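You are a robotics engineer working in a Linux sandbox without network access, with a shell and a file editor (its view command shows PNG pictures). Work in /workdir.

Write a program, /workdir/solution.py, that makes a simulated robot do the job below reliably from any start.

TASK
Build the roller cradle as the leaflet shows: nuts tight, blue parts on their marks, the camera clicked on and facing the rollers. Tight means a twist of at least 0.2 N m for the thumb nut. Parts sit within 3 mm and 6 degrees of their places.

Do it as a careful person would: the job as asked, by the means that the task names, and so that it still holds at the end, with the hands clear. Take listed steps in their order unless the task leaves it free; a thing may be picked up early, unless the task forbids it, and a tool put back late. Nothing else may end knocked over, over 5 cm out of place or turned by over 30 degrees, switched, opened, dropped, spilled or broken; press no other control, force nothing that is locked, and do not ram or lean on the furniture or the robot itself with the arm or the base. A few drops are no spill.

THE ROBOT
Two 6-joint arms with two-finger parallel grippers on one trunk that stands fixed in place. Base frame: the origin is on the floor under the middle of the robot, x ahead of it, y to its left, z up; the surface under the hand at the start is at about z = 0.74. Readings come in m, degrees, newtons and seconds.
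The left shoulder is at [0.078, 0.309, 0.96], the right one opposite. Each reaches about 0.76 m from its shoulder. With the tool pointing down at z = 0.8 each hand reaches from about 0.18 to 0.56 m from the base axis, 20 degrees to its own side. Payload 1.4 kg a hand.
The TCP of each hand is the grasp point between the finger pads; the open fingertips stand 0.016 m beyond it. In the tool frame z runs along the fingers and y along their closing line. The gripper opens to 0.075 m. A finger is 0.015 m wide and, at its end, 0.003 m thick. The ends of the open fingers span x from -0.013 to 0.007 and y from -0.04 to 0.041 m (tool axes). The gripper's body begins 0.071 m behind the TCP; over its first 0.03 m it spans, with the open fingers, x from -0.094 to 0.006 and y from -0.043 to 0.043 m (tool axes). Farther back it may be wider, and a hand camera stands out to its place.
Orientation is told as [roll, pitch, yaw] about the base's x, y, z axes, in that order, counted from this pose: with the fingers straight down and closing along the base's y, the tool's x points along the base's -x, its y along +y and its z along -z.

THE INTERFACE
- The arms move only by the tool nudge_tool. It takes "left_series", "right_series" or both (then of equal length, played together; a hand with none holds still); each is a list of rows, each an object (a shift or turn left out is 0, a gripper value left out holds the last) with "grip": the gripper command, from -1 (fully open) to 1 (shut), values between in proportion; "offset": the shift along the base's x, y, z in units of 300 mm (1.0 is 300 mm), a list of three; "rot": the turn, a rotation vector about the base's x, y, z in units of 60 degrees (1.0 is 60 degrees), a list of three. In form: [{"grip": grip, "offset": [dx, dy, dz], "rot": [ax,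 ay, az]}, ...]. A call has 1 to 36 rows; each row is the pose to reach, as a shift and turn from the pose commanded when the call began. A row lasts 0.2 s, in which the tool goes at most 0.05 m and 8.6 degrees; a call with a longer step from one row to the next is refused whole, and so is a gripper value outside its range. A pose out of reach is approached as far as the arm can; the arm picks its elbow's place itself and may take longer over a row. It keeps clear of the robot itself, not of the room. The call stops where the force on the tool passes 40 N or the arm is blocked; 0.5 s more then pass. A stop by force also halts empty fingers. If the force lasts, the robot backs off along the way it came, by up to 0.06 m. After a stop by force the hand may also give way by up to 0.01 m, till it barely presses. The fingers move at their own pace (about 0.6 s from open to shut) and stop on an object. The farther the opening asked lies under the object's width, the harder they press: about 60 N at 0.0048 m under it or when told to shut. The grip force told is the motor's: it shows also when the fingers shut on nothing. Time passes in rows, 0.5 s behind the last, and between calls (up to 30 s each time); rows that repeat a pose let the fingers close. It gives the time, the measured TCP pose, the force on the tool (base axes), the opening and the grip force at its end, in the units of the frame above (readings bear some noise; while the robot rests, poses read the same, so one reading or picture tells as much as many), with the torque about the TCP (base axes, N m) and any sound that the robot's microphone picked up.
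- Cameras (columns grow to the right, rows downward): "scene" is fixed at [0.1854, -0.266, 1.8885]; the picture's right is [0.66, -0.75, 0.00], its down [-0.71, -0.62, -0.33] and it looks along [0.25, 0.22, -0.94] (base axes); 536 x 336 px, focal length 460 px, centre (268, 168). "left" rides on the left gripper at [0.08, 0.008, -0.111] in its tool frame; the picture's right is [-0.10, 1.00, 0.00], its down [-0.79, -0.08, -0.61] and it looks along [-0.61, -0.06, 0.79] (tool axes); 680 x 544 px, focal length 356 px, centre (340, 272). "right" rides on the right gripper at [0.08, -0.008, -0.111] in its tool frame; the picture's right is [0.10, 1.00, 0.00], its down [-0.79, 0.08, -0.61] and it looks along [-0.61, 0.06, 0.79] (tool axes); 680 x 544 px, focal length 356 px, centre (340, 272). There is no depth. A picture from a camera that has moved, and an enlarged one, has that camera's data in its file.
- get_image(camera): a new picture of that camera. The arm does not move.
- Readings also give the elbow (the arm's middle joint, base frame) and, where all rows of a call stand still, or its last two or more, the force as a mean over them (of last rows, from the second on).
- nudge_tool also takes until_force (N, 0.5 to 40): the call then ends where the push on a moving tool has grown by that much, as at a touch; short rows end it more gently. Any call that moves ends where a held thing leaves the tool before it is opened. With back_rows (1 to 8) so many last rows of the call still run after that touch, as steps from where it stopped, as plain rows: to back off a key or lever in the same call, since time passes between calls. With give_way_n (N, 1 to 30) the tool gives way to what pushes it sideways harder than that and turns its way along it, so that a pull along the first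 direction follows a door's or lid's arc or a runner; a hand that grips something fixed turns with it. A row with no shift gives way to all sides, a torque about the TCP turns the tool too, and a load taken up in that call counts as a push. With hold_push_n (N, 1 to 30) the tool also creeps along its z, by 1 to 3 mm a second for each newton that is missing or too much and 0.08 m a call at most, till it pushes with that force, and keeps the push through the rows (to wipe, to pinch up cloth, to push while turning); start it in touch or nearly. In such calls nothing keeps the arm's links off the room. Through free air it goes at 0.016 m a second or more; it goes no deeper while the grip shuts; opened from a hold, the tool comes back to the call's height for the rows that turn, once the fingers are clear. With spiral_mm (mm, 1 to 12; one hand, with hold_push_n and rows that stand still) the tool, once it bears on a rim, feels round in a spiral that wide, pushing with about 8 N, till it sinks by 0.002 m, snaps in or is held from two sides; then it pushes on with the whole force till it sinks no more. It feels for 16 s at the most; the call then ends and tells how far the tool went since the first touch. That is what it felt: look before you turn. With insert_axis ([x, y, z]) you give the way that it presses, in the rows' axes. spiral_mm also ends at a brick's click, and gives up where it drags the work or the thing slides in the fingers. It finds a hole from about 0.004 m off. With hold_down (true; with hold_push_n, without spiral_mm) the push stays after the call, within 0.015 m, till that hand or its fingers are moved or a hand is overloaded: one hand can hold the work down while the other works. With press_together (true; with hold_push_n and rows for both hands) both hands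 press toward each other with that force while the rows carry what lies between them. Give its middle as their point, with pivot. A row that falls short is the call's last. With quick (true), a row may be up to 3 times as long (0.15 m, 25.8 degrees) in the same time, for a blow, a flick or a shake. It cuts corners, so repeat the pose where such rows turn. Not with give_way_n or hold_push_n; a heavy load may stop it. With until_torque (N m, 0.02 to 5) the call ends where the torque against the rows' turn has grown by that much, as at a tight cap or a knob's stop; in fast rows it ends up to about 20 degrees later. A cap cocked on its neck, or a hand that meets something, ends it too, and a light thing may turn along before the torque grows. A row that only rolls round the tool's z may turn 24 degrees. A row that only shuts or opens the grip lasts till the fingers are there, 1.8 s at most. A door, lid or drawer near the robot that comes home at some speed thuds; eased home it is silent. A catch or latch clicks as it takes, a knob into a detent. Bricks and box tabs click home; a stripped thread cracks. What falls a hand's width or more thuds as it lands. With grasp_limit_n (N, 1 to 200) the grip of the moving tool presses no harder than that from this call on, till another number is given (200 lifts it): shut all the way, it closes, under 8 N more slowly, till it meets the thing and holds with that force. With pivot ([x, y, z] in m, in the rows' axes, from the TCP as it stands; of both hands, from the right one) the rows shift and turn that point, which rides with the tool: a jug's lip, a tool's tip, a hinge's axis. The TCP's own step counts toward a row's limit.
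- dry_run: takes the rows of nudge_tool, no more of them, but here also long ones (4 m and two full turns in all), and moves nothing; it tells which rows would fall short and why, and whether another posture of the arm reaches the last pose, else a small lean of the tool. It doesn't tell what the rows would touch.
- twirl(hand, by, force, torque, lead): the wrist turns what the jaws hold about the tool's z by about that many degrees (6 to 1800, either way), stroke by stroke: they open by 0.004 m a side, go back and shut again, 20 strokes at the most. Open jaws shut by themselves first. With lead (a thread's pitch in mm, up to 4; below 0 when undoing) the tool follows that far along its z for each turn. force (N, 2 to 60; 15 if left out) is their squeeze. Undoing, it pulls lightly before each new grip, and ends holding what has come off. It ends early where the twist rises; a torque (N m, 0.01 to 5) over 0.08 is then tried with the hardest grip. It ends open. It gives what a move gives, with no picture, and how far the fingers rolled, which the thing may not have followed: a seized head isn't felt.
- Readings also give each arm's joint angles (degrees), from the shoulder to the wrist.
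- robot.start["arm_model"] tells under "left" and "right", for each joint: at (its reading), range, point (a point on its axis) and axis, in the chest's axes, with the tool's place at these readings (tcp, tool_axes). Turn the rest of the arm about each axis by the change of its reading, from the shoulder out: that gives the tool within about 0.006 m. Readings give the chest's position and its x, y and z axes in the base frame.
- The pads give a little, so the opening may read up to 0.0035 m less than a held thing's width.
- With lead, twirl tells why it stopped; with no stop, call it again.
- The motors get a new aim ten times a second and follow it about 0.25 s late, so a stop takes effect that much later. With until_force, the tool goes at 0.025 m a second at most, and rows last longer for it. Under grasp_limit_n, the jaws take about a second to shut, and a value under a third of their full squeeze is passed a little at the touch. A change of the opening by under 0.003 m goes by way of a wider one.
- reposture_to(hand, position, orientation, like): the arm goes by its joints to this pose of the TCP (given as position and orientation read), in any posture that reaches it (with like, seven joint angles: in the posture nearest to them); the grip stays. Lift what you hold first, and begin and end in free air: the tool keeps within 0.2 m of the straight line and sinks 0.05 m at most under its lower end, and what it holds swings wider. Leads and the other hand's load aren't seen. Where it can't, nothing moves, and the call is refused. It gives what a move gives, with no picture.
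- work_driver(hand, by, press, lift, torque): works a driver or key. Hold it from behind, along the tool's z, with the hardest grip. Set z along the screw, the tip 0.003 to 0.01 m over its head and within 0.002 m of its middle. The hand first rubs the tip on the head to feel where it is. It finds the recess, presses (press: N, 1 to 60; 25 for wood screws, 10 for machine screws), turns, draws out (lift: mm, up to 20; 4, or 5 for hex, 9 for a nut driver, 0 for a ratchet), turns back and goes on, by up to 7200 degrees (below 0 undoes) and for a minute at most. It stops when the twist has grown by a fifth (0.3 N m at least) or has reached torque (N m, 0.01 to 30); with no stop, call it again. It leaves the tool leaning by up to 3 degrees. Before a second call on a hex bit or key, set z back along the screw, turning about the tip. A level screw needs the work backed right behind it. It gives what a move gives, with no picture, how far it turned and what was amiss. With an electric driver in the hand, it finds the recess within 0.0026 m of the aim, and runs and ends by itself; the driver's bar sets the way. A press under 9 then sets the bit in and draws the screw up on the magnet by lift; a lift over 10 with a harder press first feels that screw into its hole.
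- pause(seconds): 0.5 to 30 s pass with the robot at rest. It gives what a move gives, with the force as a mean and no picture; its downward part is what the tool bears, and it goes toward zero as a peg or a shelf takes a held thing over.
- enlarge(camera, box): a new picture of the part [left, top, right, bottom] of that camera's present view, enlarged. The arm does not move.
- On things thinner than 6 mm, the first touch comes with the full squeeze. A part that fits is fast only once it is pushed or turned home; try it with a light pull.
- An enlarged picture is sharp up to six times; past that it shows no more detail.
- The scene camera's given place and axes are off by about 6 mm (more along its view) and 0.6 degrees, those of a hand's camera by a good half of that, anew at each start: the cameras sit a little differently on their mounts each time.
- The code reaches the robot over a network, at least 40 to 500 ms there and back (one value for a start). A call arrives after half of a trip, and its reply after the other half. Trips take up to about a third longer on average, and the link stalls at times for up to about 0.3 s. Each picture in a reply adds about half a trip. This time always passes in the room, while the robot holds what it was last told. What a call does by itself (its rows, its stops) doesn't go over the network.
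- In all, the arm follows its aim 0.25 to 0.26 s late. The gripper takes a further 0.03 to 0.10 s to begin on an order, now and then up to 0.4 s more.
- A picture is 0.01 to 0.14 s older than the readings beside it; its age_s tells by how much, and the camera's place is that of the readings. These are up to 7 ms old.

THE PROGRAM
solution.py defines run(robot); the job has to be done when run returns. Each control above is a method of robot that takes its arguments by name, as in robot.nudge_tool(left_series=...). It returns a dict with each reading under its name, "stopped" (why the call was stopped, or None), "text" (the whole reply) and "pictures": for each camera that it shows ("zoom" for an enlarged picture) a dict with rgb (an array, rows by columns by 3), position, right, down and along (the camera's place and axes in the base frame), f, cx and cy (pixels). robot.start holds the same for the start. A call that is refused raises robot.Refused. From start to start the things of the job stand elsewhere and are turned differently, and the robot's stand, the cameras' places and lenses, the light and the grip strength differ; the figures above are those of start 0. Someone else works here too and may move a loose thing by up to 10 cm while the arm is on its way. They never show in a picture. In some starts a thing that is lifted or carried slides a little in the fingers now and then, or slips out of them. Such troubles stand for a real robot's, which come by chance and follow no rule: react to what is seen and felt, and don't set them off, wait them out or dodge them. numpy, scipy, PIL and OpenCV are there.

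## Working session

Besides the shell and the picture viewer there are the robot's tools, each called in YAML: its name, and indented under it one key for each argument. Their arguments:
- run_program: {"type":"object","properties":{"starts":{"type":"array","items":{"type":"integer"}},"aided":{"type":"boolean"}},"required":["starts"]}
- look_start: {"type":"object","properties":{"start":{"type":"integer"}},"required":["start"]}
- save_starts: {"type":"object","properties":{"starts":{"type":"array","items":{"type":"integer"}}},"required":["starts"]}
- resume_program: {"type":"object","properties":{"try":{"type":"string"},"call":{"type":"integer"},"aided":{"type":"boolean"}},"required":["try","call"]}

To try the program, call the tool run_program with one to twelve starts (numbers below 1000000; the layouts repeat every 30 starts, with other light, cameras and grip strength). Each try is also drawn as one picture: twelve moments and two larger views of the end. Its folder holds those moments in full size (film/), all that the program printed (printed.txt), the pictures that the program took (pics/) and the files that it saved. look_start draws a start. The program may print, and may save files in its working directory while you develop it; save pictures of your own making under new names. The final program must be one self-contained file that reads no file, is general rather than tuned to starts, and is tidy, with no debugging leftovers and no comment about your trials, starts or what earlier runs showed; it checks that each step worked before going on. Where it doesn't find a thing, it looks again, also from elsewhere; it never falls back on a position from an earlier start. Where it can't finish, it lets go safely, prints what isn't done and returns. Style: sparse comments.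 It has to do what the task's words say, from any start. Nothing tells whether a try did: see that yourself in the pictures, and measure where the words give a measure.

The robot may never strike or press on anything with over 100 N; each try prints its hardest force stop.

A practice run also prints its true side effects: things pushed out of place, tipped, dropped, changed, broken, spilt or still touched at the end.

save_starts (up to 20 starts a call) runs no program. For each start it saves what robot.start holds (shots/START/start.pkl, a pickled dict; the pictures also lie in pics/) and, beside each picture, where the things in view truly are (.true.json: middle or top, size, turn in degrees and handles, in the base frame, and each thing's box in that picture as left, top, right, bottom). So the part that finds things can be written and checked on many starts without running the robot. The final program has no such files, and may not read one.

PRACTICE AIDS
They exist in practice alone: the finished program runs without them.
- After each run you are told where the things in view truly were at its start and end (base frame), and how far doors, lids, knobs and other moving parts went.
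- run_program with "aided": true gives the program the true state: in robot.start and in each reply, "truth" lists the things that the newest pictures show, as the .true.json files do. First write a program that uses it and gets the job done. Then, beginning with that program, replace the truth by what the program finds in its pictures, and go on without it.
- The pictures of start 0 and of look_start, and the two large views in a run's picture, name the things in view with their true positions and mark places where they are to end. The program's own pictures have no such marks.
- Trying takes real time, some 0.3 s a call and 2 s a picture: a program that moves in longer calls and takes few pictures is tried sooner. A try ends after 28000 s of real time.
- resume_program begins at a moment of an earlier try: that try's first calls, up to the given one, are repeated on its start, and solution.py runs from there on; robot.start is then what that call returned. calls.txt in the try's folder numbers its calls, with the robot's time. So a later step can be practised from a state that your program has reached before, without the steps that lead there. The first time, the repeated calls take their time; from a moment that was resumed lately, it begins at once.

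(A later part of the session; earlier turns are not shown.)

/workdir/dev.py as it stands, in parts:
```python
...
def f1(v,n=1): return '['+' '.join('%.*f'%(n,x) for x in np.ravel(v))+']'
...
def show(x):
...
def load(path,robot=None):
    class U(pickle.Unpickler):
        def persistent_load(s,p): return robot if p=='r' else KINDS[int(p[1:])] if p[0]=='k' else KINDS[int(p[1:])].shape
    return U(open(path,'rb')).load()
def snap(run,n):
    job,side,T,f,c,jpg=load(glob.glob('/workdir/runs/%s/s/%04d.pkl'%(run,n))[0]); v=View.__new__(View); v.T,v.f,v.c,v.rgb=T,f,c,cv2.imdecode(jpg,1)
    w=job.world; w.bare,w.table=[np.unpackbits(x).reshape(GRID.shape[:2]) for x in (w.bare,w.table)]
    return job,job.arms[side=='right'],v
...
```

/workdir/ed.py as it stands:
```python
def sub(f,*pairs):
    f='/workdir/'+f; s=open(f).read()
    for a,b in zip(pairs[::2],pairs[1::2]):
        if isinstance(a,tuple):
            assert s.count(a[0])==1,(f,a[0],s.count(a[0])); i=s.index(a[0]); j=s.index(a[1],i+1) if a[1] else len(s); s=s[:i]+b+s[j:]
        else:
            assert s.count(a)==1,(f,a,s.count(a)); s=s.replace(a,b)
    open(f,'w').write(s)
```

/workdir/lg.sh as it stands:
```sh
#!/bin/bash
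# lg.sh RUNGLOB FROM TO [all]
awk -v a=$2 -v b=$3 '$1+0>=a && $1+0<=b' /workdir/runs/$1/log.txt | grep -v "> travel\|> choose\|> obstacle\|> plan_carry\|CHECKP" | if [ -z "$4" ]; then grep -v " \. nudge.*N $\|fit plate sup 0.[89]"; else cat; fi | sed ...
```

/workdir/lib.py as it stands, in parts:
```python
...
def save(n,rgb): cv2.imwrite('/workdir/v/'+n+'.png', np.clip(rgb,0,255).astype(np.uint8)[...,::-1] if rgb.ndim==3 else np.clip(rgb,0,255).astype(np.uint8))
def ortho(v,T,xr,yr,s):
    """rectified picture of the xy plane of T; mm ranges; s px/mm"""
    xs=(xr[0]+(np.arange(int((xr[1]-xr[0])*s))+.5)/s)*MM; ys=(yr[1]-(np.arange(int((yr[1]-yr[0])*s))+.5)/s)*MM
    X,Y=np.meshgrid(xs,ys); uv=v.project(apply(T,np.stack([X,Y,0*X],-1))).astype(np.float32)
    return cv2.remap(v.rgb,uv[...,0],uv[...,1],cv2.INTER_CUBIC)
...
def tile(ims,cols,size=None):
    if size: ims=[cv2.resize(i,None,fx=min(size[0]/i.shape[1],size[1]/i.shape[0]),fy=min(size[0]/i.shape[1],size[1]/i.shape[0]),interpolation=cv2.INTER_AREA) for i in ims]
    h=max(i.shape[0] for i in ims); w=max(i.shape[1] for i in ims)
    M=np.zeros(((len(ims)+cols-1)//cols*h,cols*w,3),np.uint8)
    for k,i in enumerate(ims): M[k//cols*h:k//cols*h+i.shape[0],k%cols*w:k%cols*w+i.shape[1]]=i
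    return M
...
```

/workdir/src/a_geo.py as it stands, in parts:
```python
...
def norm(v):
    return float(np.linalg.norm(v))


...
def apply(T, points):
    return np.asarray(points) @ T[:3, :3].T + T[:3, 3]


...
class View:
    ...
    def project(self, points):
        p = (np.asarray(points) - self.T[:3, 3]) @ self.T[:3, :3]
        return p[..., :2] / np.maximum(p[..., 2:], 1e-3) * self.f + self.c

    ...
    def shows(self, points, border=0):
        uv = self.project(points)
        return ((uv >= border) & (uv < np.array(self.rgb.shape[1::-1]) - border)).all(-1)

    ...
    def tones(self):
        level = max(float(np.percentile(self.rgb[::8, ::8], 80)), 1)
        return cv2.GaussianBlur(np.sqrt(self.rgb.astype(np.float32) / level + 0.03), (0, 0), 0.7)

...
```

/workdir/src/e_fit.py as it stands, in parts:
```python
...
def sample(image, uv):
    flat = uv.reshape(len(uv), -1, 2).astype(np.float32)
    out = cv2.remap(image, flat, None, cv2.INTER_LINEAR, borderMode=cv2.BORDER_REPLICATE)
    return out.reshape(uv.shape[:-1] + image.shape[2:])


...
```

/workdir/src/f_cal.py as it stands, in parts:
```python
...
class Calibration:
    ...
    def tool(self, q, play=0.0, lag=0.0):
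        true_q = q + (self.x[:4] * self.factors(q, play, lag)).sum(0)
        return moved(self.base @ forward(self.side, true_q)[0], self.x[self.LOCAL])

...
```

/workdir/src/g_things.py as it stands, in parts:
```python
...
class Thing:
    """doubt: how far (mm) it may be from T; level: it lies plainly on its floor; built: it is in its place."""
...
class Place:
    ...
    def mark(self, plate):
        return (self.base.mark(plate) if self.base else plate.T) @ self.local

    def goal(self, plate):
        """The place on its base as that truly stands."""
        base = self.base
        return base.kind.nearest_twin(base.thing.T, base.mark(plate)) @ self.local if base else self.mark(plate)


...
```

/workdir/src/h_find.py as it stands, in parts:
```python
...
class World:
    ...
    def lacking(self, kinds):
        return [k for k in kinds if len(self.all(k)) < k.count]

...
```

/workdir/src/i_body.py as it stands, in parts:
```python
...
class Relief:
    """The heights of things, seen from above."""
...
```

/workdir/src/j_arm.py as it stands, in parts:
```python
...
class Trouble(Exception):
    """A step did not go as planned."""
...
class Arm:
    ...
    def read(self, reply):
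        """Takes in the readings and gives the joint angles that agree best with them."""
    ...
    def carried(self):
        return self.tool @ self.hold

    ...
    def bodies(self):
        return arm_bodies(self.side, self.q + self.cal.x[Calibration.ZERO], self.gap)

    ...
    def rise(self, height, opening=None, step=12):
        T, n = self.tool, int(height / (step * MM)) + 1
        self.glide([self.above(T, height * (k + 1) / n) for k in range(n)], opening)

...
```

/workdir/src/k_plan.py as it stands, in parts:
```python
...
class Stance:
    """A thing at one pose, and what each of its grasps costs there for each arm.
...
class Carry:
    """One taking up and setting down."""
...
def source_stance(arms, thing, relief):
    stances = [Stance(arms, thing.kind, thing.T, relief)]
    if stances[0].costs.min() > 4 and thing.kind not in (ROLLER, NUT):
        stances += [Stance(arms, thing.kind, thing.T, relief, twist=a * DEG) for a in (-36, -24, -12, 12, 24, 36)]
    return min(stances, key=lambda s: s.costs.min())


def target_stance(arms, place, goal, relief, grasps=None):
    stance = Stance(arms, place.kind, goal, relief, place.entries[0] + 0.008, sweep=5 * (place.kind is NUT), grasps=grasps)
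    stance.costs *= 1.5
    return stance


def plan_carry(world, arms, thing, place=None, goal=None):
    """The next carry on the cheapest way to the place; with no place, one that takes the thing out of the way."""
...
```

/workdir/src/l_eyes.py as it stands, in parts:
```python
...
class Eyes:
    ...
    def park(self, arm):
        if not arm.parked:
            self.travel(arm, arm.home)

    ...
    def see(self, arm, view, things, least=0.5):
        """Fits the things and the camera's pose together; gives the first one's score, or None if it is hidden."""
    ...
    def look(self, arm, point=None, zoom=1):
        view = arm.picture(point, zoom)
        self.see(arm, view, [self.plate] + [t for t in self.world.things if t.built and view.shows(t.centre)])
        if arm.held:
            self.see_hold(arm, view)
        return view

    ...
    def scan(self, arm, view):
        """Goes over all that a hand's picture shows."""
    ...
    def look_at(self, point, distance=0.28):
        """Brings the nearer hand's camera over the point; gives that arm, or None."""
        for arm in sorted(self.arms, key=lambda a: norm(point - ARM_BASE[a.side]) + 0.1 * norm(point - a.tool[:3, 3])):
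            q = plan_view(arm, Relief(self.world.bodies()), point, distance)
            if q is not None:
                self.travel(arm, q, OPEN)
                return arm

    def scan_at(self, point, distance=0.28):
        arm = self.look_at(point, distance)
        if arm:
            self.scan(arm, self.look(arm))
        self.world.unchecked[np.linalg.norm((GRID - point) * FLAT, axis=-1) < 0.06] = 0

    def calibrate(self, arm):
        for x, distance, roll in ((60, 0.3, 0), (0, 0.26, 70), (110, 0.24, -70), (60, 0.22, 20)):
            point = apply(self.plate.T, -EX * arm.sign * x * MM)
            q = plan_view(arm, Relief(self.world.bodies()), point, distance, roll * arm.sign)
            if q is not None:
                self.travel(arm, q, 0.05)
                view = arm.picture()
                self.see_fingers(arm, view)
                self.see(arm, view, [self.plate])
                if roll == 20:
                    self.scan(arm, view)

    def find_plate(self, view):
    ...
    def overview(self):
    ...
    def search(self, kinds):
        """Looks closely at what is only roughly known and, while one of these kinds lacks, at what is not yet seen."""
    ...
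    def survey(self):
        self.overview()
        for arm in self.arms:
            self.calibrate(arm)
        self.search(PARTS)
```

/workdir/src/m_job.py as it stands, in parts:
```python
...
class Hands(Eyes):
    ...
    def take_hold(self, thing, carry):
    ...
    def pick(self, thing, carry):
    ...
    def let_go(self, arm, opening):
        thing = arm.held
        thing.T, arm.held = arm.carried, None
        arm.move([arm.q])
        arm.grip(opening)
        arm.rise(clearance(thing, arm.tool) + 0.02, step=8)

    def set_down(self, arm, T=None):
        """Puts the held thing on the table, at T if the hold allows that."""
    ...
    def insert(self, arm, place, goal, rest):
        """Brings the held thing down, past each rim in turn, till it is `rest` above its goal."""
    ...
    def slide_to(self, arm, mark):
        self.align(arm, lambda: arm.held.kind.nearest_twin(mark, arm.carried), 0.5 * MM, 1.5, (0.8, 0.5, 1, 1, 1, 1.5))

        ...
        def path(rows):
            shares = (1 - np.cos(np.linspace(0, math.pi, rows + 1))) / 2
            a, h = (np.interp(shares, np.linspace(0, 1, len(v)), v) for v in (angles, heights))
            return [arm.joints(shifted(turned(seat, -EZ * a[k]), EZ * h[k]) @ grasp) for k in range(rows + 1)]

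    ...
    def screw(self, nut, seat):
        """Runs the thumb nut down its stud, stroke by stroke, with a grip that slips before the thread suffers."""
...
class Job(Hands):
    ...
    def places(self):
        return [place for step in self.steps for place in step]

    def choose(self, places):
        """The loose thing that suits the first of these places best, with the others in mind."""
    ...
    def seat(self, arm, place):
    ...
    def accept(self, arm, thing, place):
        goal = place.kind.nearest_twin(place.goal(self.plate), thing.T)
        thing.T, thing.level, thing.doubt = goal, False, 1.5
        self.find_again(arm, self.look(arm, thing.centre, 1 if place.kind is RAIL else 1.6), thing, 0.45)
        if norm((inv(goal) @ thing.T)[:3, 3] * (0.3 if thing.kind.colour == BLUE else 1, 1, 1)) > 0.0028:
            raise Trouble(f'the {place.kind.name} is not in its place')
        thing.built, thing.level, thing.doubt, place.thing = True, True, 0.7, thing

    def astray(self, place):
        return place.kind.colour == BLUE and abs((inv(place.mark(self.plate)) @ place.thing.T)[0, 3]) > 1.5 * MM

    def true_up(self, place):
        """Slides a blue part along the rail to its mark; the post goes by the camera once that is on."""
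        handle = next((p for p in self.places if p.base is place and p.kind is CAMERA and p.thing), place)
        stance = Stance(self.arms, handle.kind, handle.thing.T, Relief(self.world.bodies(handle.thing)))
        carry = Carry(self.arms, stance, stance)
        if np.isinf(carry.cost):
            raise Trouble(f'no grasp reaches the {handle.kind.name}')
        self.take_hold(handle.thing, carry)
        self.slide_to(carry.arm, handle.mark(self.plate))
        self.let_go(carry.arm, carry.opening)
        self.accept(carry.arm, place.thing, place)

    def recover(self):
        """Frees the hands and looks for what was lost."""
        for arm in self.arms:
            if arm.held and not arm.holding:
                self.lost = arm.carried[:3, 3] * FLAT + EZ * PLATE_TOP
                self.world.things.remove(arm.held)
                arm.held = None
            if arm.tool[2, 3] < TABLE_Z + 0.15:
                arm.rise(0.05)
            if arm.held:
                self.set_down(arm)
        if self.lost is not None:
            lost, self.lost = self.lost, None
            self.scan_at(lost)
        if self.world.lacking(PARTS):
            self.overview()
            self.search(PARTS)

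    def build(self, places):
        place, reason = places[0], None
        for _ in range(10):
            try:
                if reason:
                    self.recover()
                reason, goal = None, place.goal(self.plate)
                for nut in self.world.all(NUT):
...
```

```bash
cd /workdir && W=220 ./lg.sh 020_start35 751 765; cat > t15.py <<'E'
from dev import *
job,_=load('/workdir/runs/019_start35/ck0751.pkl')
w=job.world
for t in w.things: print(show(t),t.built,f1(t.T[:3,:3].ravel(),2) if t.kind in(ROLLER,SADDLE) else '')
p=[p for p in job.places if not p.thing][0]
print(show(p)); goal=p.goal(job.plate); print(goal.round(3))
for th in [t for t in w.all(ROLLER) if not t.built]:
    rel=Relief(w.bodies(th))
    s=source_stance(job.arms,th,rel); t=target_stance(job.arms,p,goal,rel)
    print(show(th),s.costs.min(1),t.costs.min(1),(s.costs+t.costs).min(1))
E
python3 t15.py
```

```text
 751 0.0 > build <at roller [0 -23]>
 751 0.0 < choose <roller [574 -298 772]> 
 751 0.0 < plan_carry <carry right 0.4 w15 o31 lean 16 to [414 -39 802]> 
 751 0.0 > pick <roller [574 -298 772]> <carry right 0.4 w15 o31 lean 16 to [414 -39 802]>
 753 1258.7 fit roller sup 0.82 seen 49 d [4.9 2.8 2.2 -0.0 -0.1 1.5] x2 8
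 756 1262.4 settle 2 [-0.4 0.7 -5.1 0.1 0.4 0.2] -> [0.7 1.2 0.9 -0.1 -0.0 0.2] 
 758 1263.8 fit roller sup 0.93 seen 67 d [-1.2 -0.7 -1.0 -0.0 0.0 -0.1] x2 1
 763 1269.5 settle 5 [-0.8 -0.1 -6.0 -0.0 0.4 -0.1] -> [-0.9 0.1 -0.2 -0.1 0.4 0.0] 
<plate [392 1 754]> False 
<leaflet [644 -19 865]> False 
<board [427 377 751]> False 
<rack [506 -316 758]> False 
<roller [574 -298 772]> False [-0.22 -0.98 -0.01 0.98 -0.22 -0.00 -0.00 -0.01 1.00]
<roller [367 -41 803]> True [-0.02 -1.00 0.05 1.00 -0.02 0.00 0.00 0.05 1.00]
<roller [414 42 802]> True [-0.01 -1.00 0.09 1.00 -0.01 0.01 -0.01 0.09 1.00]
<roller [369 42 802]> True [0.01 1.00 0.06 -1.00 0.01 0.01 0.01 -0.06 1.00]
<saddle [392 43 780]> True [-0.01 -1.00 0.01 1.00 -0.01 -0.00 0.00 0.01 1.00]
<saddle [391 -40 781]> True [-0.02 -1.00 -0.02 1.00 -0.02 0.00 -0.00 -0.02 1.00]
<end stop [217 248 790]> False 
<camera post [339 -418 788]> False 
<rail [393 0 761]> True 
<thumb nut [429 109 782]> True 
<thumb nut [356 109 782]> True 
<thumb nut [429 -107 782]> True 
<camera [204 -279 755]> False 
<bracket [361 96 772]> True 
<bracket [362 -95 771]> True 
<bracket [423 -94 772]> True 
<bracket [423 96 772]> True 
<thumb nut [356 -107 782]> True 
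<at roller [0 -23]>
[[ 0.015  1.    -0.015  0.368]
 [-1.     0.015  0.003 -0.04 ]
 [ 0.003  0.015  1.     0.802]
 [ 0.     0.     0.     1.   ]]
<roller [574 -298 772]> [   inf 0.1554] [inf inf] [inf inf]
```

```bash
cd /workdir; ls runs; for d in runs/01[4-9]_* runs/02*; do echo $d $(tail -n 1 $d/printed.txt | cut -c1-300); done; df -h /workdir | tail -1; free -m
```

```text
003_start7
004_start7
005_start37
005_start67
005_start7
006_start1
006_start10
006_start16
006_start20
006_start21
006_start24
006_start27
006_start29
006_start37
006_start4
006_start67
006_start7
007_start37
007_start7
008_start4
008_start7
009_start7
010_start5
010_start6
011_start5
012_start5
013_start5
014_start5
015_start31
015_start35
015_start36
015_start38
016_start38
017_start38
018_start35
019_start35
020_start35
021_start35
runs/014_start5
runs/015_start31 ['730 the thumb nut is not where it was', '735 the thumb nut is not where it was', '1017 out of reach'] calls 1017 pics 115 t 1764 real 2223 cpu 50
runs/015_start35 ['466 no loose thumb nut is found', '485 no loose thumb nut is found', '504 no loose thumb nut is found'] calls 504 pics 109 t 876 real 1118 cpu 59
runs/015_start36 ['15 the plate is not found'] calls 15 pics 11 t 8 real 21 cpu 4
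runs/015_start38 ['122 the bracket is not where it was', '671 the thumb nut is not where it was', '949 the thumb nut does not go in'] calls 949 pics 129 t 1396 real 1860 cpu 50
runs/016_start38 [-2.3, 1.7, -1.1]
runs/017_start38 [0.4, 0.4, -0.3] [-0.03, 0.03, 0.0]
runs/018_start35 ['466 no loose thumb nut is found', '590 no free way for the hand'] calls 590 pics 25 t 1044 real 293 cpu 11
runs/019_start35 ['765 the roller is not gripped'] calls 765 pics 44 t 1271 real 335 cpu 16
runs/020_start35 ['922 the camera does not click'] calls 922 pics 39 t 1459 real 295 cpu 10
runs/021_start35 ['770 no grasp reaches the roller'] calls 770 pics 9 t 1280 real 30 cpu 8
/dev/vda        252G  4.8G   77G   6% /
               total        used        free      shared  buff/cache   available
Mem:            3984         328        3533          13         349        3656
Swap:              0           0           0
```

```bash
cd /workdir && cat src/a_geo.py src/e_fit.py; cat tr.py
```

```text
"""Builds the roller cradle: finds the parts by their shapes, plans the grasps and seats each part by sight and touch."""
import copy
import itertools
import math
from functools import cache, cached_property

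import cv2
import numpy as np
from scipy.spatial import ConvexHull

MM = 0.001
DEG = math.pi / 180
TABLE_Z = 0.74
EX, EY, EZ = np.eye(3)


# ---------------------------------------------------------------- poses and pictures

def norm(v):
    return float(np.linalg.norm(v))


def unit(v):
    return v / np.maximum(np.linalg.norm(v, axis=-1, keepdims=True), 1e-12)


def wrap(a):
    return (a + math.pi) % (2 * math.pi) - math.pi


def rot(v):
    return cv2.Rodrigues(np.array(v, float))[0]


def rotvec(R):
    v = np.array([R[2, 1] - R[1, 2], R[0, 2] - R[2, 0], R[1, 0] - R[0, 1]]) / 2
    s, c = norm(v), (R[0, 0] + R[1, 1] + R[2, 2] - 1) / 2
    if c < -0.99:
        return cv2.Rodrigues(np.array(R[:3, :3]))[0].ravel()
    return v * (math.atan2(s, c) / s) if s > 1e-12 else v


def pose(p=(0, 0, 0), R=None):
    T = np.eye(4)
    T[:3, 3] = p
    if R is not None:
        T[:3, :3] = R
    return T


def inv(T):
    return pose(-T[:3, 3] @ T[:3, :3], T[:3, :3].T)


def apply(T, points):
    return np.asarray(points) @ T[:3, :3].T + T[:3, 3]


def shifted(T, d):
    return pose(T[:3, 3] + d, T[:3, :3])


def turned(T, v, about=None):
    about = T[:3, 3] if about is None else about
    R = rot(v)
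    return pose(about + R @ (T[:3, 3] - about), R @ T[:3, :3])


def difference(A, B):
    """Shift and rotation vector that take pose B to pose A."""
    return np.concatenate([A[:3, 3] - B[:3, 3], rotvec(A[:3, :3] @ B[:3, :3].T)])


def moved(T, d):
    return pose(T[:3, 3] + d[:3], rot(d[3:]) @ T[:3, :3])


def standing(x, y, z, yaw):
    return pose((x, y, z), rot(EZ * yaw))


def heading(v):
    return math.atan2(v[1], v[0])


def ramp(x, zero, one):
    return np.clip((x - zero) / (one - zero), 0, 1)


class View:
    """A picture with the pose T of its camera (right, down, along)."""

    def __init__(self, picture):
        u, _, vt = np.linalg.svd(np.array([picture['right'], picture['down'], picture['along']], float).T)
        self.T = pose(picture['position'], u @ vt)
        self.f = float(picture['f'])
        self.c = np.array([picture['cx'], picture['cy']], float) - 0.5
        self.rgb = np.asarray(picture['rgb'])

    def project(self, points):
        p = (np.asarray(points) - self.T[:3, 3]) @ self.T[:3, :3]
        return p[..., :2] / np.maximum(p[..., 2:], 1e-3) * self.f + self.c

    def rays(self, pixels):
        d = (np.asarray(pixels, float) - self.c) / self.f
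        return d @ self.T[:3, :2].T + self.T[:3, 2]

    def at_height(self, pixels, z):
        d = self.rays(pixels)
        return self.T[:3, 3] + d * ((z - self.T[2, 3]) / np.minimum(d[..., 2:], -1e-3))

    def shows(self, points, border=0):
        uv = self.project(points)
        return ((uv >= border) & (uv < np.array(self.rgb.shape[1::-1]) - border)).all(-1)

    @cached_property
    def tones(self):
        level = max(float(np.percentile(self.rgb[::8, ::8], 80)), 1)
        return cv2.GaussianBlur(np.sqrt(self.rgb.astype(np.float32) / level + 0.03), (0, 0), 0.7)

    @cached_property
    def colours(self):
        """How much each pixel looks like each material, judged against the table's wood."""
        r, g, b = np.log(cv2.GaussianBlur(self.rgb, (0, 0), 0.8).astype(np.float32) + 6).transpose(2, 0, 1)
        wood = (r - g > 0.08) & (r - g < 0.58) & (g - b > 0.4)
        r0, g0, b0 = [float(np.median(c[wood][::7])) for c in (r, g, b)] if wood.mean() > 0.01 else (5.1, 4.8, 4.1)
        grey, light = 1 - (r - b) / (r0 - b0), np.exp(r - r0)
        red, blue = ramp(r - g - r0 + g0, 0.25, 0.42), ramp(grey, 1.15, 1.4)
        black = ramp(light - 0.3 * ramp(grey, 0.2, 0.7), 0.36, 0.24) * (1 - blue) * (1 - red)
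        plain = (1 - blue) * (1 - red) * (1 - black)
        pale = plain * ramp(grey, 0.09, 0.17) * ramp(grey, 0.45, 0.35) * ramp(light, 0.7, 0.9)
        wood = plain * ramp(np.abs(grey), 0.2, 0.1) * ramp(np.abs(r - g - r0 + g0), 0.12, 0.06)
        return np.dstack([wood, pale, black, plain * ramp(grey, 0.2, 0.5), blue, red])

    def cut(self, point, reach, size):
        """A square view of `size` pixels that reaches so far to each side of the point."""
        half = int(min(reach * self.f / max((point - self.T[:3, 3]) @ self.T[:3, 2], 0.05), 700)) + 2
        corner = np.round(self.project(point)).astype(int) - half
        columns, rows = (np.clip(c + np.arange(2 * half), 0, n - 1) for c, n in zip(corner, self.rgb.shape[1::-1]))
        part = copy.copy(self)
        for name in ('rgb', 'tones', 'colours'):
            layers = getattr(self, name)[rows][:, columns]
            setattr(part, name, np.dstack([cv2.resize(layers[..., k:k + 3], (size, size), interpolation=cv2.INTER_AREA)
                                           for k in range(0, layers.shape[2], 3)]))
        part.f, part.c = self.f * size / (2 * half), (self.c - corner + 0.5) * size / (2 * half) - 0.5
        return part


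# ---------------------------------------------------------------- fitting shapes to a picture

def cross_matrix(v):
    return np.array([[0, -v[2], v[1]], [v[2], 0, -v[0]], [-v[1], v[0], 0]])


def freedom(about, shift, turn, axes=None):
    """Likely motions (mm along and degrees about the axes) as columns of twists about the origin."""
    axes = np.eye(3) if axes is None else axes[:3, :3]
    B = np.block([[axes * shift * MM, cross_matrix(about) @ axes * turn * DEG], [np.zeros((3, 3)), axes * turn * DEG]])
    return B[:, np.abs(B).sum(0) > 0]


def twisted(T, twist, about):
    return shifted(turned(T, twist[3:], about), twist[:3] + np.cross(twist[3:], about))


def sample(image, uv):
    flat = uv.reshape(len(uv), -1, 2).astype(np.float32)
    out = cv2.remap(image, flat, None, cv2.INTER_LINEAR, borderMode=cv2.BORDER_REPLICATE)
    return out.reshape(uv.shape[:-1] + image.shape[2:])


class Fit:
    """Moves shapes within their freedoms till their edges lie on those of the picture.

    bodies: (shape, pose); freedoms: (twists, indices of the bodies that they move); blockers only hide.
    """

    def __init__(self, view, bodies, freedoms, blockers=()):
        self.view, self.blockers = view, list(blockers)
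        self.shapes, self.start = [b[0] for b in bodies], [b[1] for b in bodies]
        ends = np.cumsum([0] + [B.shape[1] for B, _ in freedoms])
        self.columns = [slice(a, b) for a, b in zip(ends, ends[1:])]
        self.B = np.zeros((len(bodies), 6, ends[-1]))
        for (B, members), columns in zip(freedoms, self.columns):
            self.B[list(members), :, columns] = B
        self.x = np.zeros(ends[-1])
        self.cov = np.eye(ends[-1])
        self.about = self.start[0][:3, 3]
        self.support, self.seen = np.zeros(len(bodies)), np.zeros(len(bodies))

    def poses(self):
        return [twisted(T, B @ self.x, self.about) for T, B in zip(self.start, self.B)]

    def choose_edges(self):
        view, eye = self.view, self.view.T[:3, 3]
        bodies = list(zip(self.shapes, self.poses()))
        size = np.array(view.rgb.shape[1::-1])
        chosen = []
        for k, (shape, T) in enumerate(bodies):
            i, outline = shape.facing(T, eye)
            p = apply(T, shape.points[i])
            uv = view.project(p)
            along = (view.project(p + shape.tangents[i] @ T[:3, :3].T * MM) - uv) * (shape.length[i] / MM)[:, None]
            weight = np.minimum(np.linalg.norm(along, axis=1) / 5, 1)
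            bold = outline | (shape.kind[i] >= Shape.HOLE)
            lifted = p + unit(shape.n1[i] + shape.n2[i]) @ T[:3, :3].T * 0.1 * MM
            ok = ((uv > 3) & (uv < size - 4)).all(1) & ((p - eye) @ view.T[:3, 2] > 0.02)
            chosen.append([c[ok] for c in (np.full(len(i), k), shape.points[i], shape.tangents[i],
                                           shape.kind[i] == Shape.LINE, bold, weight * np.where(bold, 1, 0.3), i, lifted)])
        *columns, lifted = (np.concatenate(c) for c in zip(*chosen))
        ok = np.ones(len(lifted), bool)
        for shape, T in self.blockers + bodies:
            ok[ok] = ~shape.hides(T, eye, lifted[ok])
        self.body, self.local, self.tangent, self.painted, self.bold, self.weight, self.index = (c[ok] for c in columns)
        return ok.sum() >= 8

    def linearise(self):
        """Pixels of the edge points, their normals, and how the pixels move with the unknowns."""
        view = self.view
        T = np.array(self.poses())[self.body]
        p = np.einsum('nij,nj->ni', T[:, :3, :3], self.local) + T[:, :3, 3]
        c = (p - view.T[:3, 3]) @ view.T[:3, :3]
        ray = c[:, :2] / c[:, 2:]
        G = (view.T[:3, :2].T - ray[:, :, None] * view.T[:3, 2]) * (view.f / c[:, 2])[:, None, None]
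        along = unit(np.einsum('nij,njk,nk->ni', G, T[:, :3, :3], self.tangent))
        J = np.concatenate([G, np.cross(p[:, None], G)], axis=2) @ self.B[self.body]
        return ray * view.f + view.c, along[:, ::-1] * (1, -1), J

    def strengths(self, uv, normal, reach, stride=1.0):
        """Strength of the picture's edges along each normal."""
        offsets = np.arange(-reach - 3, reach + 4) * stride
        line = uv[:, None] + offsets[:, None] * normal[:, None]
        beside = normal[:, None, ::-1] * (1, -1)
        tone = sum(sample(self.view.tones, line + s * beside) for s in (-1.6, 0, 1.6)) / 3
        change = tone[:, 4:-2] - tone[:, 2:-4]
        grey = change.mean(2)
        strength = np.sqrt(grey ** 2 + 2 * ((change - grey[..., None]) ** 2).sum(2))
        g = tone[self.painted, :, 2]
        strength[self.painted] = (g[:, 3:-3] + (g[:, 2:-4] + g[:, 4:-2]) / 2 - g[:, :-6] - g[:, 6:]
                                  - np.abs(g[:, :-6] - g[:, 6:]) / 2).clip(0)
        return strength

    def search(self, rounds=5, count=500):
        """Coarse alignment by drawing poses from a narrowing spread."""
        if not self.choose_edges():
            return self
        uv, normal, J = self.linearise()
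        rng = np.random.default_rng(0)
        pick = rng.choice(len(uv), min(len(uv), 220), False, self.weight / self.weight.sum())
        uv, J, painted, weight = uv[pick], J[pick], self.painted[pick], np.sqrt(self.weight[pick])
        reach = np.sqrt((J ** 2).sum(2)).max(1)
        lo = np.maximum((uv - 3 * reach[:, None]).min(0) - 8, 0).astype(int)
        hi = ((uv + 3 * reach[:, None]).max(0) + 8).astype(int)
        maps = edge_maps(self.view.tones[lo[1]:hi[1], lo[0]:hi[0]])
        layer = np.round(np.arctan2(normal[pick, 1], normal[pick, 0]) / math.pi * len(maps)).astype(int) % len(maps)
        flow = J.reshape(-1, len(self.x)).T.astype(np.float32)
        tries = rng.normal(size=(4 * count, len(self.x))) * 1.3 - self.x
        tries[0] = 0
        for k in range(rounds):
            size = 0.5 * 0.55 ** k
            at = (uv - lo + 0.5 + (tries.astype(np.float32) @ flow).reshape(len(tries), -1, 2)).astype(int)
            gap = maps[layer, at[..., 1].clip(0, maps.shape[1] - 1), at[..., 0].clip(0, maps.shape[2] - 1)]
            score = (1 / (1 + (gap / max(1.2, 0.5 * size * np.median(reach))) ** 2)) @ weight / weight.sum()
            best = tries[np.argsort(0.002 * ((tries + self.x) ** 2).sum(1) - score)[:count // 20]]
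            tries = np.vstack([best, np.repeat(best, 20, 0) + rng.normal(size=(count, len(self.x))) * size])
        self.x = self.x + best[0]
        return self

    def refine(self, reaches=(8, 5, 3, 2)):
        for n, reach in enumerate(reaches):
            if n in (0, 2) and not self.choose_edges():
                self.support[:] = 0
                return self
            uv, normal, J = self.linearise()
            J = np.einsum('ni,nij->nj', normal, J)
            s = self.strengths(uv, normal, reach + 1)
            left, mid, right = s[:, :-2], s[:, 1:-1], s[:, 2:]
            peak = (mid > left) & (mid >= right)
            place = np.arange(-reach, reach + 1) + 0.5 * (right - left) / np.maximum(2 * mid - left - right, 1e-6) * peak
            merit = peak * np.clip((mid - 0.012) / 0.05, 0, 1) * (mid / (mid.max(1, keepdims=True) + 1e-6))
            step = np.zeros_like(self.x)
            for width in np.array([0.6, 0.4, 0.3]) * reach:
                like = merit * np.exp(-0.5 * ((place - (J @ step)[:, None]) / width) ** 2)
                total = like.sum(1) + 1e-9
                aim, trust = (like * place).sum(1) / total, total / (total + 0.15)
                w = trust * self.weight / (1.5 * width) ** 2
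                self.cov = np.linalg.inv(J.T @ (J * w[:, None]) + np.eye(len(step)))
                step = self.cov @ (J.T @ (w * aim) - self.x)
            self.x = self.x + step
        self.last = uv, normal, aim - J @ step, trust, J
        self.seen = np.bincount(self.body, self.weight * self.bold, len(self.shapes))
        self.support = np.bincount(self.body, self.weight * self.bold * trust * 1.15, len(self.shapes)) / (self.seen + 1)
        return self


def best_fit(view, bodies, freedoms, blockers):
    """A fit from where the bodies are believed to be or, if that is poor, from a search."""
    fits = [Fit(view, bodies, freedoms, blockers).refine()]
    if fits[0].support[0] < 0.8:
        fits.append(Fit(view, bodies, freedoms, blockers).search().refine())
    return max(fits, key=lambda fit: fit.support @ fit.seen / (fit.seen.sum() + 1) - 0.002 * fit.x @ fit.x)


def edge_maps(tones, count=8):
    """For each of some directions, the distance to the nearest edge whose normal points about that way."""
    gx, gy = cv2.Sobel(tones, cv2.CV_32F, 1, 0), cv2.Sobel(tones, cv2.CV_32F, 0, 1)
    xx, yy, xy = (gx * gx).sum(2), (gy * gy).sum(2), (gx * gy).sum(2)
    size, angle = np.sqrt(xx + yy) * 1000, 0.5 * np.arctan2(2 * xy, xx - yy)
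    floor = max(3 * float(np.median(size)), 150)
    edge = cv2.Canny((size * np.cos(angle)).astype(np.int16), (size * np.sin(angle)).astype(np.int16),
                     floor, 1.8 * floor, L2gradient=True) > 0
    turn = angle[edge] / math.pi * count
    maps = []
    for k in range(count):
        blank = np.ones(edge.shape, np.uint8)
        blank[edge] = np.abs((turn - k + count / 2) % count - count / 2) > 1.1
        maps.append(np.minimum(cv2.distanceTransform(blank, cv2.DIST_L2, 3), 1000))
    return np.array(maps)
import json, pickle, numpy as np
def truth(i):
    out=[]
    for c in ('scene','left','right'):
        for t in json.load(open(f'shots/{i}/pics/000_{c}.true.json'))['things']:
            if not any(o['name']==t['name'] and o.get('centre')==t.get('centre') for o in out): out.append(t)
    return out
def start(i): return pickle.load(open(f'shots/{i}/start.pkl','rb'))
```

```bash
cd /workdir && cat > t15.py <<'E'
from dev import *
ims=[]
for run in ('015_start31','015_start35','015_start38','014_start5','009_start7'):
    fs=sorted(glob.glob('/workdir/runs/%s/s/*.pkl'%run))[:8]
    out=[]
    for f in fs:
        try: job,arm,v=snap(run,int(f[-8:-4]))
        except Exception as e: print(run,e); break
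        job.see(arm,v,[job.plate])
        if f in fs[::4]: ims.append(ortho(v,job.plate.T,(-175,175),(-68,68),1.5))
        r=[]
        for s in (-1,1):
            pts=apply(job.plate.T,np.stack(np.meshgrid(np.arange(-160,160,.5),s*np.arange(49,59,.5),0),-1).reshape(-1,3)*MM)
            pts=pts[v.shows(pts)]
            ink=cv2.morphologyEx(v.tones[...,2],cv2.MORPH_TOPHAT,np.ones((5,5)))
            r.append(sample(ink,v.project(pts)).mean())
        out.append(f1(np.array(r)*100))
    print(run,*out)
save('a',tile(ims,2))
E
python3 t15.py
```

```text
015_start31 [8.2 0.7] [7.4 0.2] [4.8 0.3] [7.1 0.5] [8.0 0.4] [7.2 0.2] [5.2 0.3] [6.9 0.3]
015_start35 [7.6 0.8] [7.6 0.7] [5.0 0.7] [2.8 0.7] [12.5 0.6] [11.4 0.6] [7.4 0.5] [4.9 0.5]
015_start38 [10.8 0.5] [8.7 0.3] [5.9 0.4] [4.5 0.3] [11.8 0.8] [9.3 0.5] [7.6 0.7] [9.2 0.7]
014_start5
009_start7
```

View /workdir/v/a.png

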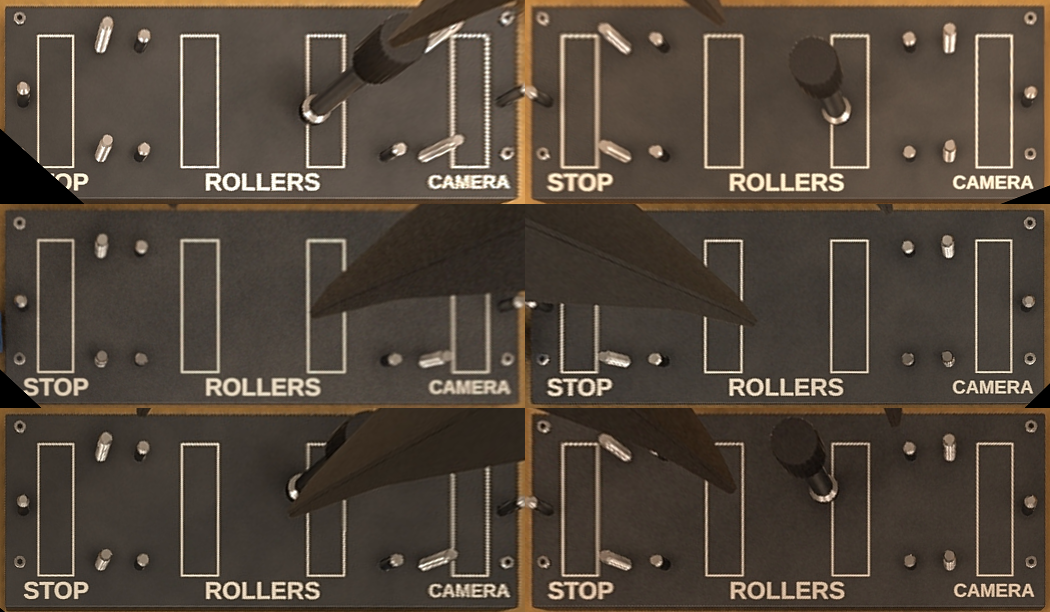

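```bash
cd /workdir && cat > /tmp/e.py <<'E'
from ed import sub
sub('src/l_eyes.py',
"""                self.see(arm, view, [self.plate])
                if roll == 20:
                    self.scan(arm, view)
""","""                if (self.see(arm, view, [self.plate]) or 0) > 0.5 and self.lettering(view, 1) > 3 * self.lettering(view, -1) + 0.01:
                    self.plate.T = self.plate.T @ PLATE.twins[1]
                if roll == 20:
                    self.scan(arm, view)

    def lettering(self, view, side):
        \"\"\"How much print runs along that side of the plate; the names of its marks belong on the -y side.\"\"\"
        band = apply(self.plate.T, np.array(list(itertools.product(range(-160, 160), side * np.arange(49, 59), [0]))) * MM)
        ink = cv2.morphologyEx(view.tones[..., 2], cv2.MORPH_TOPHAT, np.ones((5, 5)))
        return (sample(ink, view.project(band)) * view.shows(band)).mean()
""")
sub('src/m_job.py',
("    def astray(self, place):",None),
'''    def astray(self, place):
        return place.kind.colour == BLUE and abs((inv(place.mark(self.plate)) @ place.thing.T)[0, 3]) > 1.5 * MM

    def true_up(self, place):
        """Slides a blue part along the rail to its mark; the post goes by the camera once that is on."""
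        handle = next((p for p in self.places if p.base is place and p.kind is CAMERA and p.thing), place)
        stance = Stance(self.arms, handle.kind, handle.thing.T, Relief(self.world.bodies(handle.thing)))
        carry = Carry(self.arms, stance, stance)
        if np.isinf(carry.cost):
            raise Trouble(f'no grasp reaches the {handle.kind.name}')
        self.take_hold(handle.thing, carry)
        try:
            self.slide_to(carry.arm, handle.mark(self.plate))
        finally:
            self.let_go(carry.arm, carry.opening)
        self.accept(carry.arm, place.thing, place)

    def recover(self):
        """Frees the hands and looks for what was lost."""
        world = self.world
        for arm in self.arms:
            if arm.held and not arm.holding:
                self.lost = arm.carried[:3, 3] * FLAT + EZ * PLATE_TOP
                world.things.remove(arm.held)
                arm.held = None
            if arm.tool[2, 3] < TABLE_Z + 0.15:
                arm.rise(0.05)
            if arm.held:
                self.set_down(arm)
        for place in self.places:
            if place.thing and not (place.thing.built and place.thing in world.things):
                place.thing = None
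        if world.lacking(PARTS):
            self.inspect([p for p in self.places if p.tried and not p.thing])
        if self.lost is not None:
            lost, self.lost = self.lost, None
            self.scan_at(lost)
        if world.lacking(PARTS):
            self.overview()
            self.search(PARTS)

    def inspect(self, places):
        """Looks from above whether these places have their parts, and how those stand."""
        world = self.world
        for roll in (0, -60, 60):
            view = None
            for place in places[:]:
                goal = place.goal(self.plate)
                if not view or norm(goal[:2, 3] - point[:2]) > 0.1:
                    point = goal[:3, 3]
                    arm = self.look_at(point, 0.24, roll)
                    view = arm and self.look(arm)
                thing = place.thing or Thing(place.kind, goal)
                thing.level, thing.doubt = False, 2.0
                if view and (self.see(arm, view, [thing]) or 0) > 0.5 and place.holds(thing, self.plate):
                    if thing not in world.things:
                        world.things.append(thing)
                    self.record(thing, place)
                    places.remove(place)
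        for place in places:
            if place.thing:
                world.things.remove(place.thing)
                place.thing = None

    def advance(self, places):
        """Does one move toward filling the first of these places."""
        place, goal = places[0], places[0].goal(self.plate)
        for nut in self.world.all(NUT):
            if place.kind is NUT and norm(nut.T[:3, 3] - goal[:3, 3]) < THREAD + 0.003:
                return self.accept(self.screw(nut, goal), nut, place)
        thing = self.choose(places)
        obstacle = self.obstacle(thing, place)
        carry = plan_carry(self.world, self.arms, *([obstacle] if obstacle else [thing, place, goal]))
        if carry is None:
            self.lost = (obstacle or thing).centre
            raise Trouble(f'no grasp reaches the {(obstacle or thing).kind.name}')
        self.pick(obstacle or thing, carry)
        if carry.end is goal:
            self.seat(carry.arm, place)
        else:
            self.set_down(carry.arm, carry.end)

    def next_move(self):
        """Gives True once there is nothing left to do."""
        astray = [p for p in self.places if p.thing and self.astray(p)]
        unfinished = [[p for p in step if not p.thing] for step in self.steps]
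        if astray:
            self.true_up(astray[0])
        elif any(unfinished):
            self.advance(next(filter(None, unfinished)))
        else:
            self.inspect([p for p in self.places if p.kind not in (BRACKET, NUT, RAIL)])
            return all(p.thing and not self.astray(p) for p in self.places)

    def assemble(self):
        patience, most, troubled = PATIENCE, 0, False
        while patience:
            try:
                if troubled:
                    self.recover()
                troubled = False
                if not self.surveyed:
                    self.survey()
                if self.next_move():
                    return
            except (Trouble, self.robot.Refused) as trouble:
                print(f'Trying again: {trouble}.')
                troubled = self.plate is not None
            built = sum(bool(p.thing) for p in self.places)
            patience, most = PATIENCE if built > most else patience - 1, max(built, most)

    def withdraw(self):
        """Empties the hands, takes them clear and tells what is not done."""
        for arm in self.arms * 3:
            try:
                if arm.held:
                    self.set_down(arm)
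                if arm.tool[2, 3] < TABLE_Z + 0.15:
                    arm.rise(0.05)
                self.park(arm)
            except (Trouble, self.robot.Refused):
                arm.held = arm.held if arm.holding else None
        undone = [p.kind.name for p in self.places if not p.thing or self.astray(p)]
        print('Not in place: ' + ', '.join(undone) + '.' if undone else 'The cradle is built.')


def run(robot):
    job = Job(robot)
    try:
        job.assemble()
    finally:
        job.withdraw()
''')
E
python3 - <<'E'
import sys; sys.path.insert(0,'/workdir')
exec(open('/tmp/e.py').read())
E
cat src/f_cal.py | head -100
```

```text
# ---------------------------------------------------------------- where a hand truly is

UNITS = np.array([MM] * 3 + [DEG] * 3)


def joint_axes(side, q):
    T, joints = forward(side, q)
    swung = rot(EZ * q[0])
    wrist_yaw = -swung @ rot(EY * q[1:4].sum()) @ EX
    axes = np.array([EZ, swung[:, 1], swung[:, 1], swung[:, 1], wrist_yaw, T[:3, 2]])
    return T, np.vstack([ARM_BASE[side], joints, joints[3]]), axes


def jacobian(side, q):
    T, places, axes = joint_axes(side, q)
    return np.vstack([np.cross(axes, T[:3, 3] - places).T, axes.T])


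def gravity_torques(side, q):
    T, places, axes = joint_axes(side, q)
    centres = np.array([places[1:3].mean(0), places[2:4].mean(0), places[3], places[4], places[4] + 0.07 * T[:3, 2]])
    weights = np.array([10, 10, 5, 4, 8]) * (np.arange(6)[:, None] <= (1, 2, 2, 3, 5))
    return (np.cross(weights @ centres - weights.sum(1)[:, None] * places, -EZ) * axes).sum(1)


def lever(arm):
    """Takes a shift and turn at one point to those of a point that lies `arm` from it."""
    return np.block([[np.eye(3), -cross_matrix(arm)], [np.zeros((3, 3)), np.eye(3)]])


class Calibration:
    """Kalman filter for what lies between an arm's readings and its true pose, fed by the hand's camera."""
    ZERO, SAG, PLAY, WINDUP, BASE, CAMERA, LOCAL = range(7)
    SPREAD = np.array([np.array([0.5, 1.2, 1.2, 2.2, 1.2, 1]) * DEG, np.array([0, 0.08, 0.1, 0.7, 0.9, 0]) * DEG,
                       np.array([0.1, 0.03, 0.03, 0.03, 0.04, 0.04]) * DEG, [0.3, 0.06, 0.06, 0.06, 0.1, 0.1],
                       [7, 7, 2, 0.7, 1.2, 0.7] * UNITS, [3.5, 3.5, 4.5, 0.4, 0.4, 0.4] * UNITS,
                       [0.6, 0.6, 0.6, 0.12, 0.12, 0.12] * UNITS])

    def __init__(self, side, mount):
        self.side, self.told_mount = side, mount
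        self.x = np.zeros((7, 6))
        self.P = np.diag(self.SPREAD.ravel() ** 2)

    @property
    def mount(self):
        return moved(self.told_mount, self.x[self.CAMERA])

    @property
    def base(self):
        return shifted(turned(np.eye(4), self.x[self.BASE, 3:], ARM_BASE[self.side]), self.x[self.BASE, :3])

    def factors(self, q, play, lag):
        return np.array([np.ones(6), gravity_torques(self.side, q), play + np.zeros(6), lag + np.zeros(6)])

    def tool(self, q, play=0.0, lag=0.0):
        true_q = q + (self.x[:4] * self.factors(q, play, lag)).sum(0)
        return moved(self.base @ forward(self.side, true_q)[0], self.x[self.LOCAL])

    def joints(self, T):
        """The readings at which the tool truly has pose T."""
        true_q = inverse(self.side, inv(self.base) @ moved(T, -self.x[self.LOCAL]))[0]
        q = true_q - self.x[self.ZERO]
        return q - self.x[self.SAG] * gravity_torques(self.side, q)

    def room(self, T):
        """Joint readings, roughly, and their distance from the limits, for many poses at once."""
        q, room = inverse(self.side, inv(self.base) @ T)
        q = q - self.x[self.ZERO]
        return q, np.minimum(np.minimum(q - LIMITS[:, 0], LIMITS[:, 1] - q).min(-1), room + 3 * DEG)

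    def sensitivity(self, q, play, lag):
        """How the camera's pose, taken at the TCP, follows the unknowns."""
        T, J = self.tool(q, play, lag), jacobian(self.side, q + self.x[self.ZERO])
        mount = lever(-T[:3, :3] @ self.mount[:3, 3]) @ np.kron(np.eye(2), T[:3, :3])
        return np.hstack([J * f for f in self.factors(q, play, lag)]
                         + [lever(T[:3, 3] - ARM_BASE[self.side]), mount, np.eye(6)])

    def forget(self, share):
        keep = np.ones(self.x.shape)
        keep[self.LOCAL] = 1 - share
        self.x *= keep
        self.P = self.P * np.outer(keep, keep) + np.diag(((1 - keep ** 2) * self.SPREAD ** 2).ravel())

    def doubt(self, H):
        return np.linalg.cholesky(H @ self.P @ H.T)

    def learn(self, H, x, cov):
        """Takes over what a fit found, given in units of the doubt."""
        gain = np.linalg.solve(self.doubt(H), H @ self.P).T
        self.x = self.x + (gain @ x).reshape(self.x.shape)
        self.P = self.P - gain @ (np.eye(len(x)) - cov) @ gain.T
```

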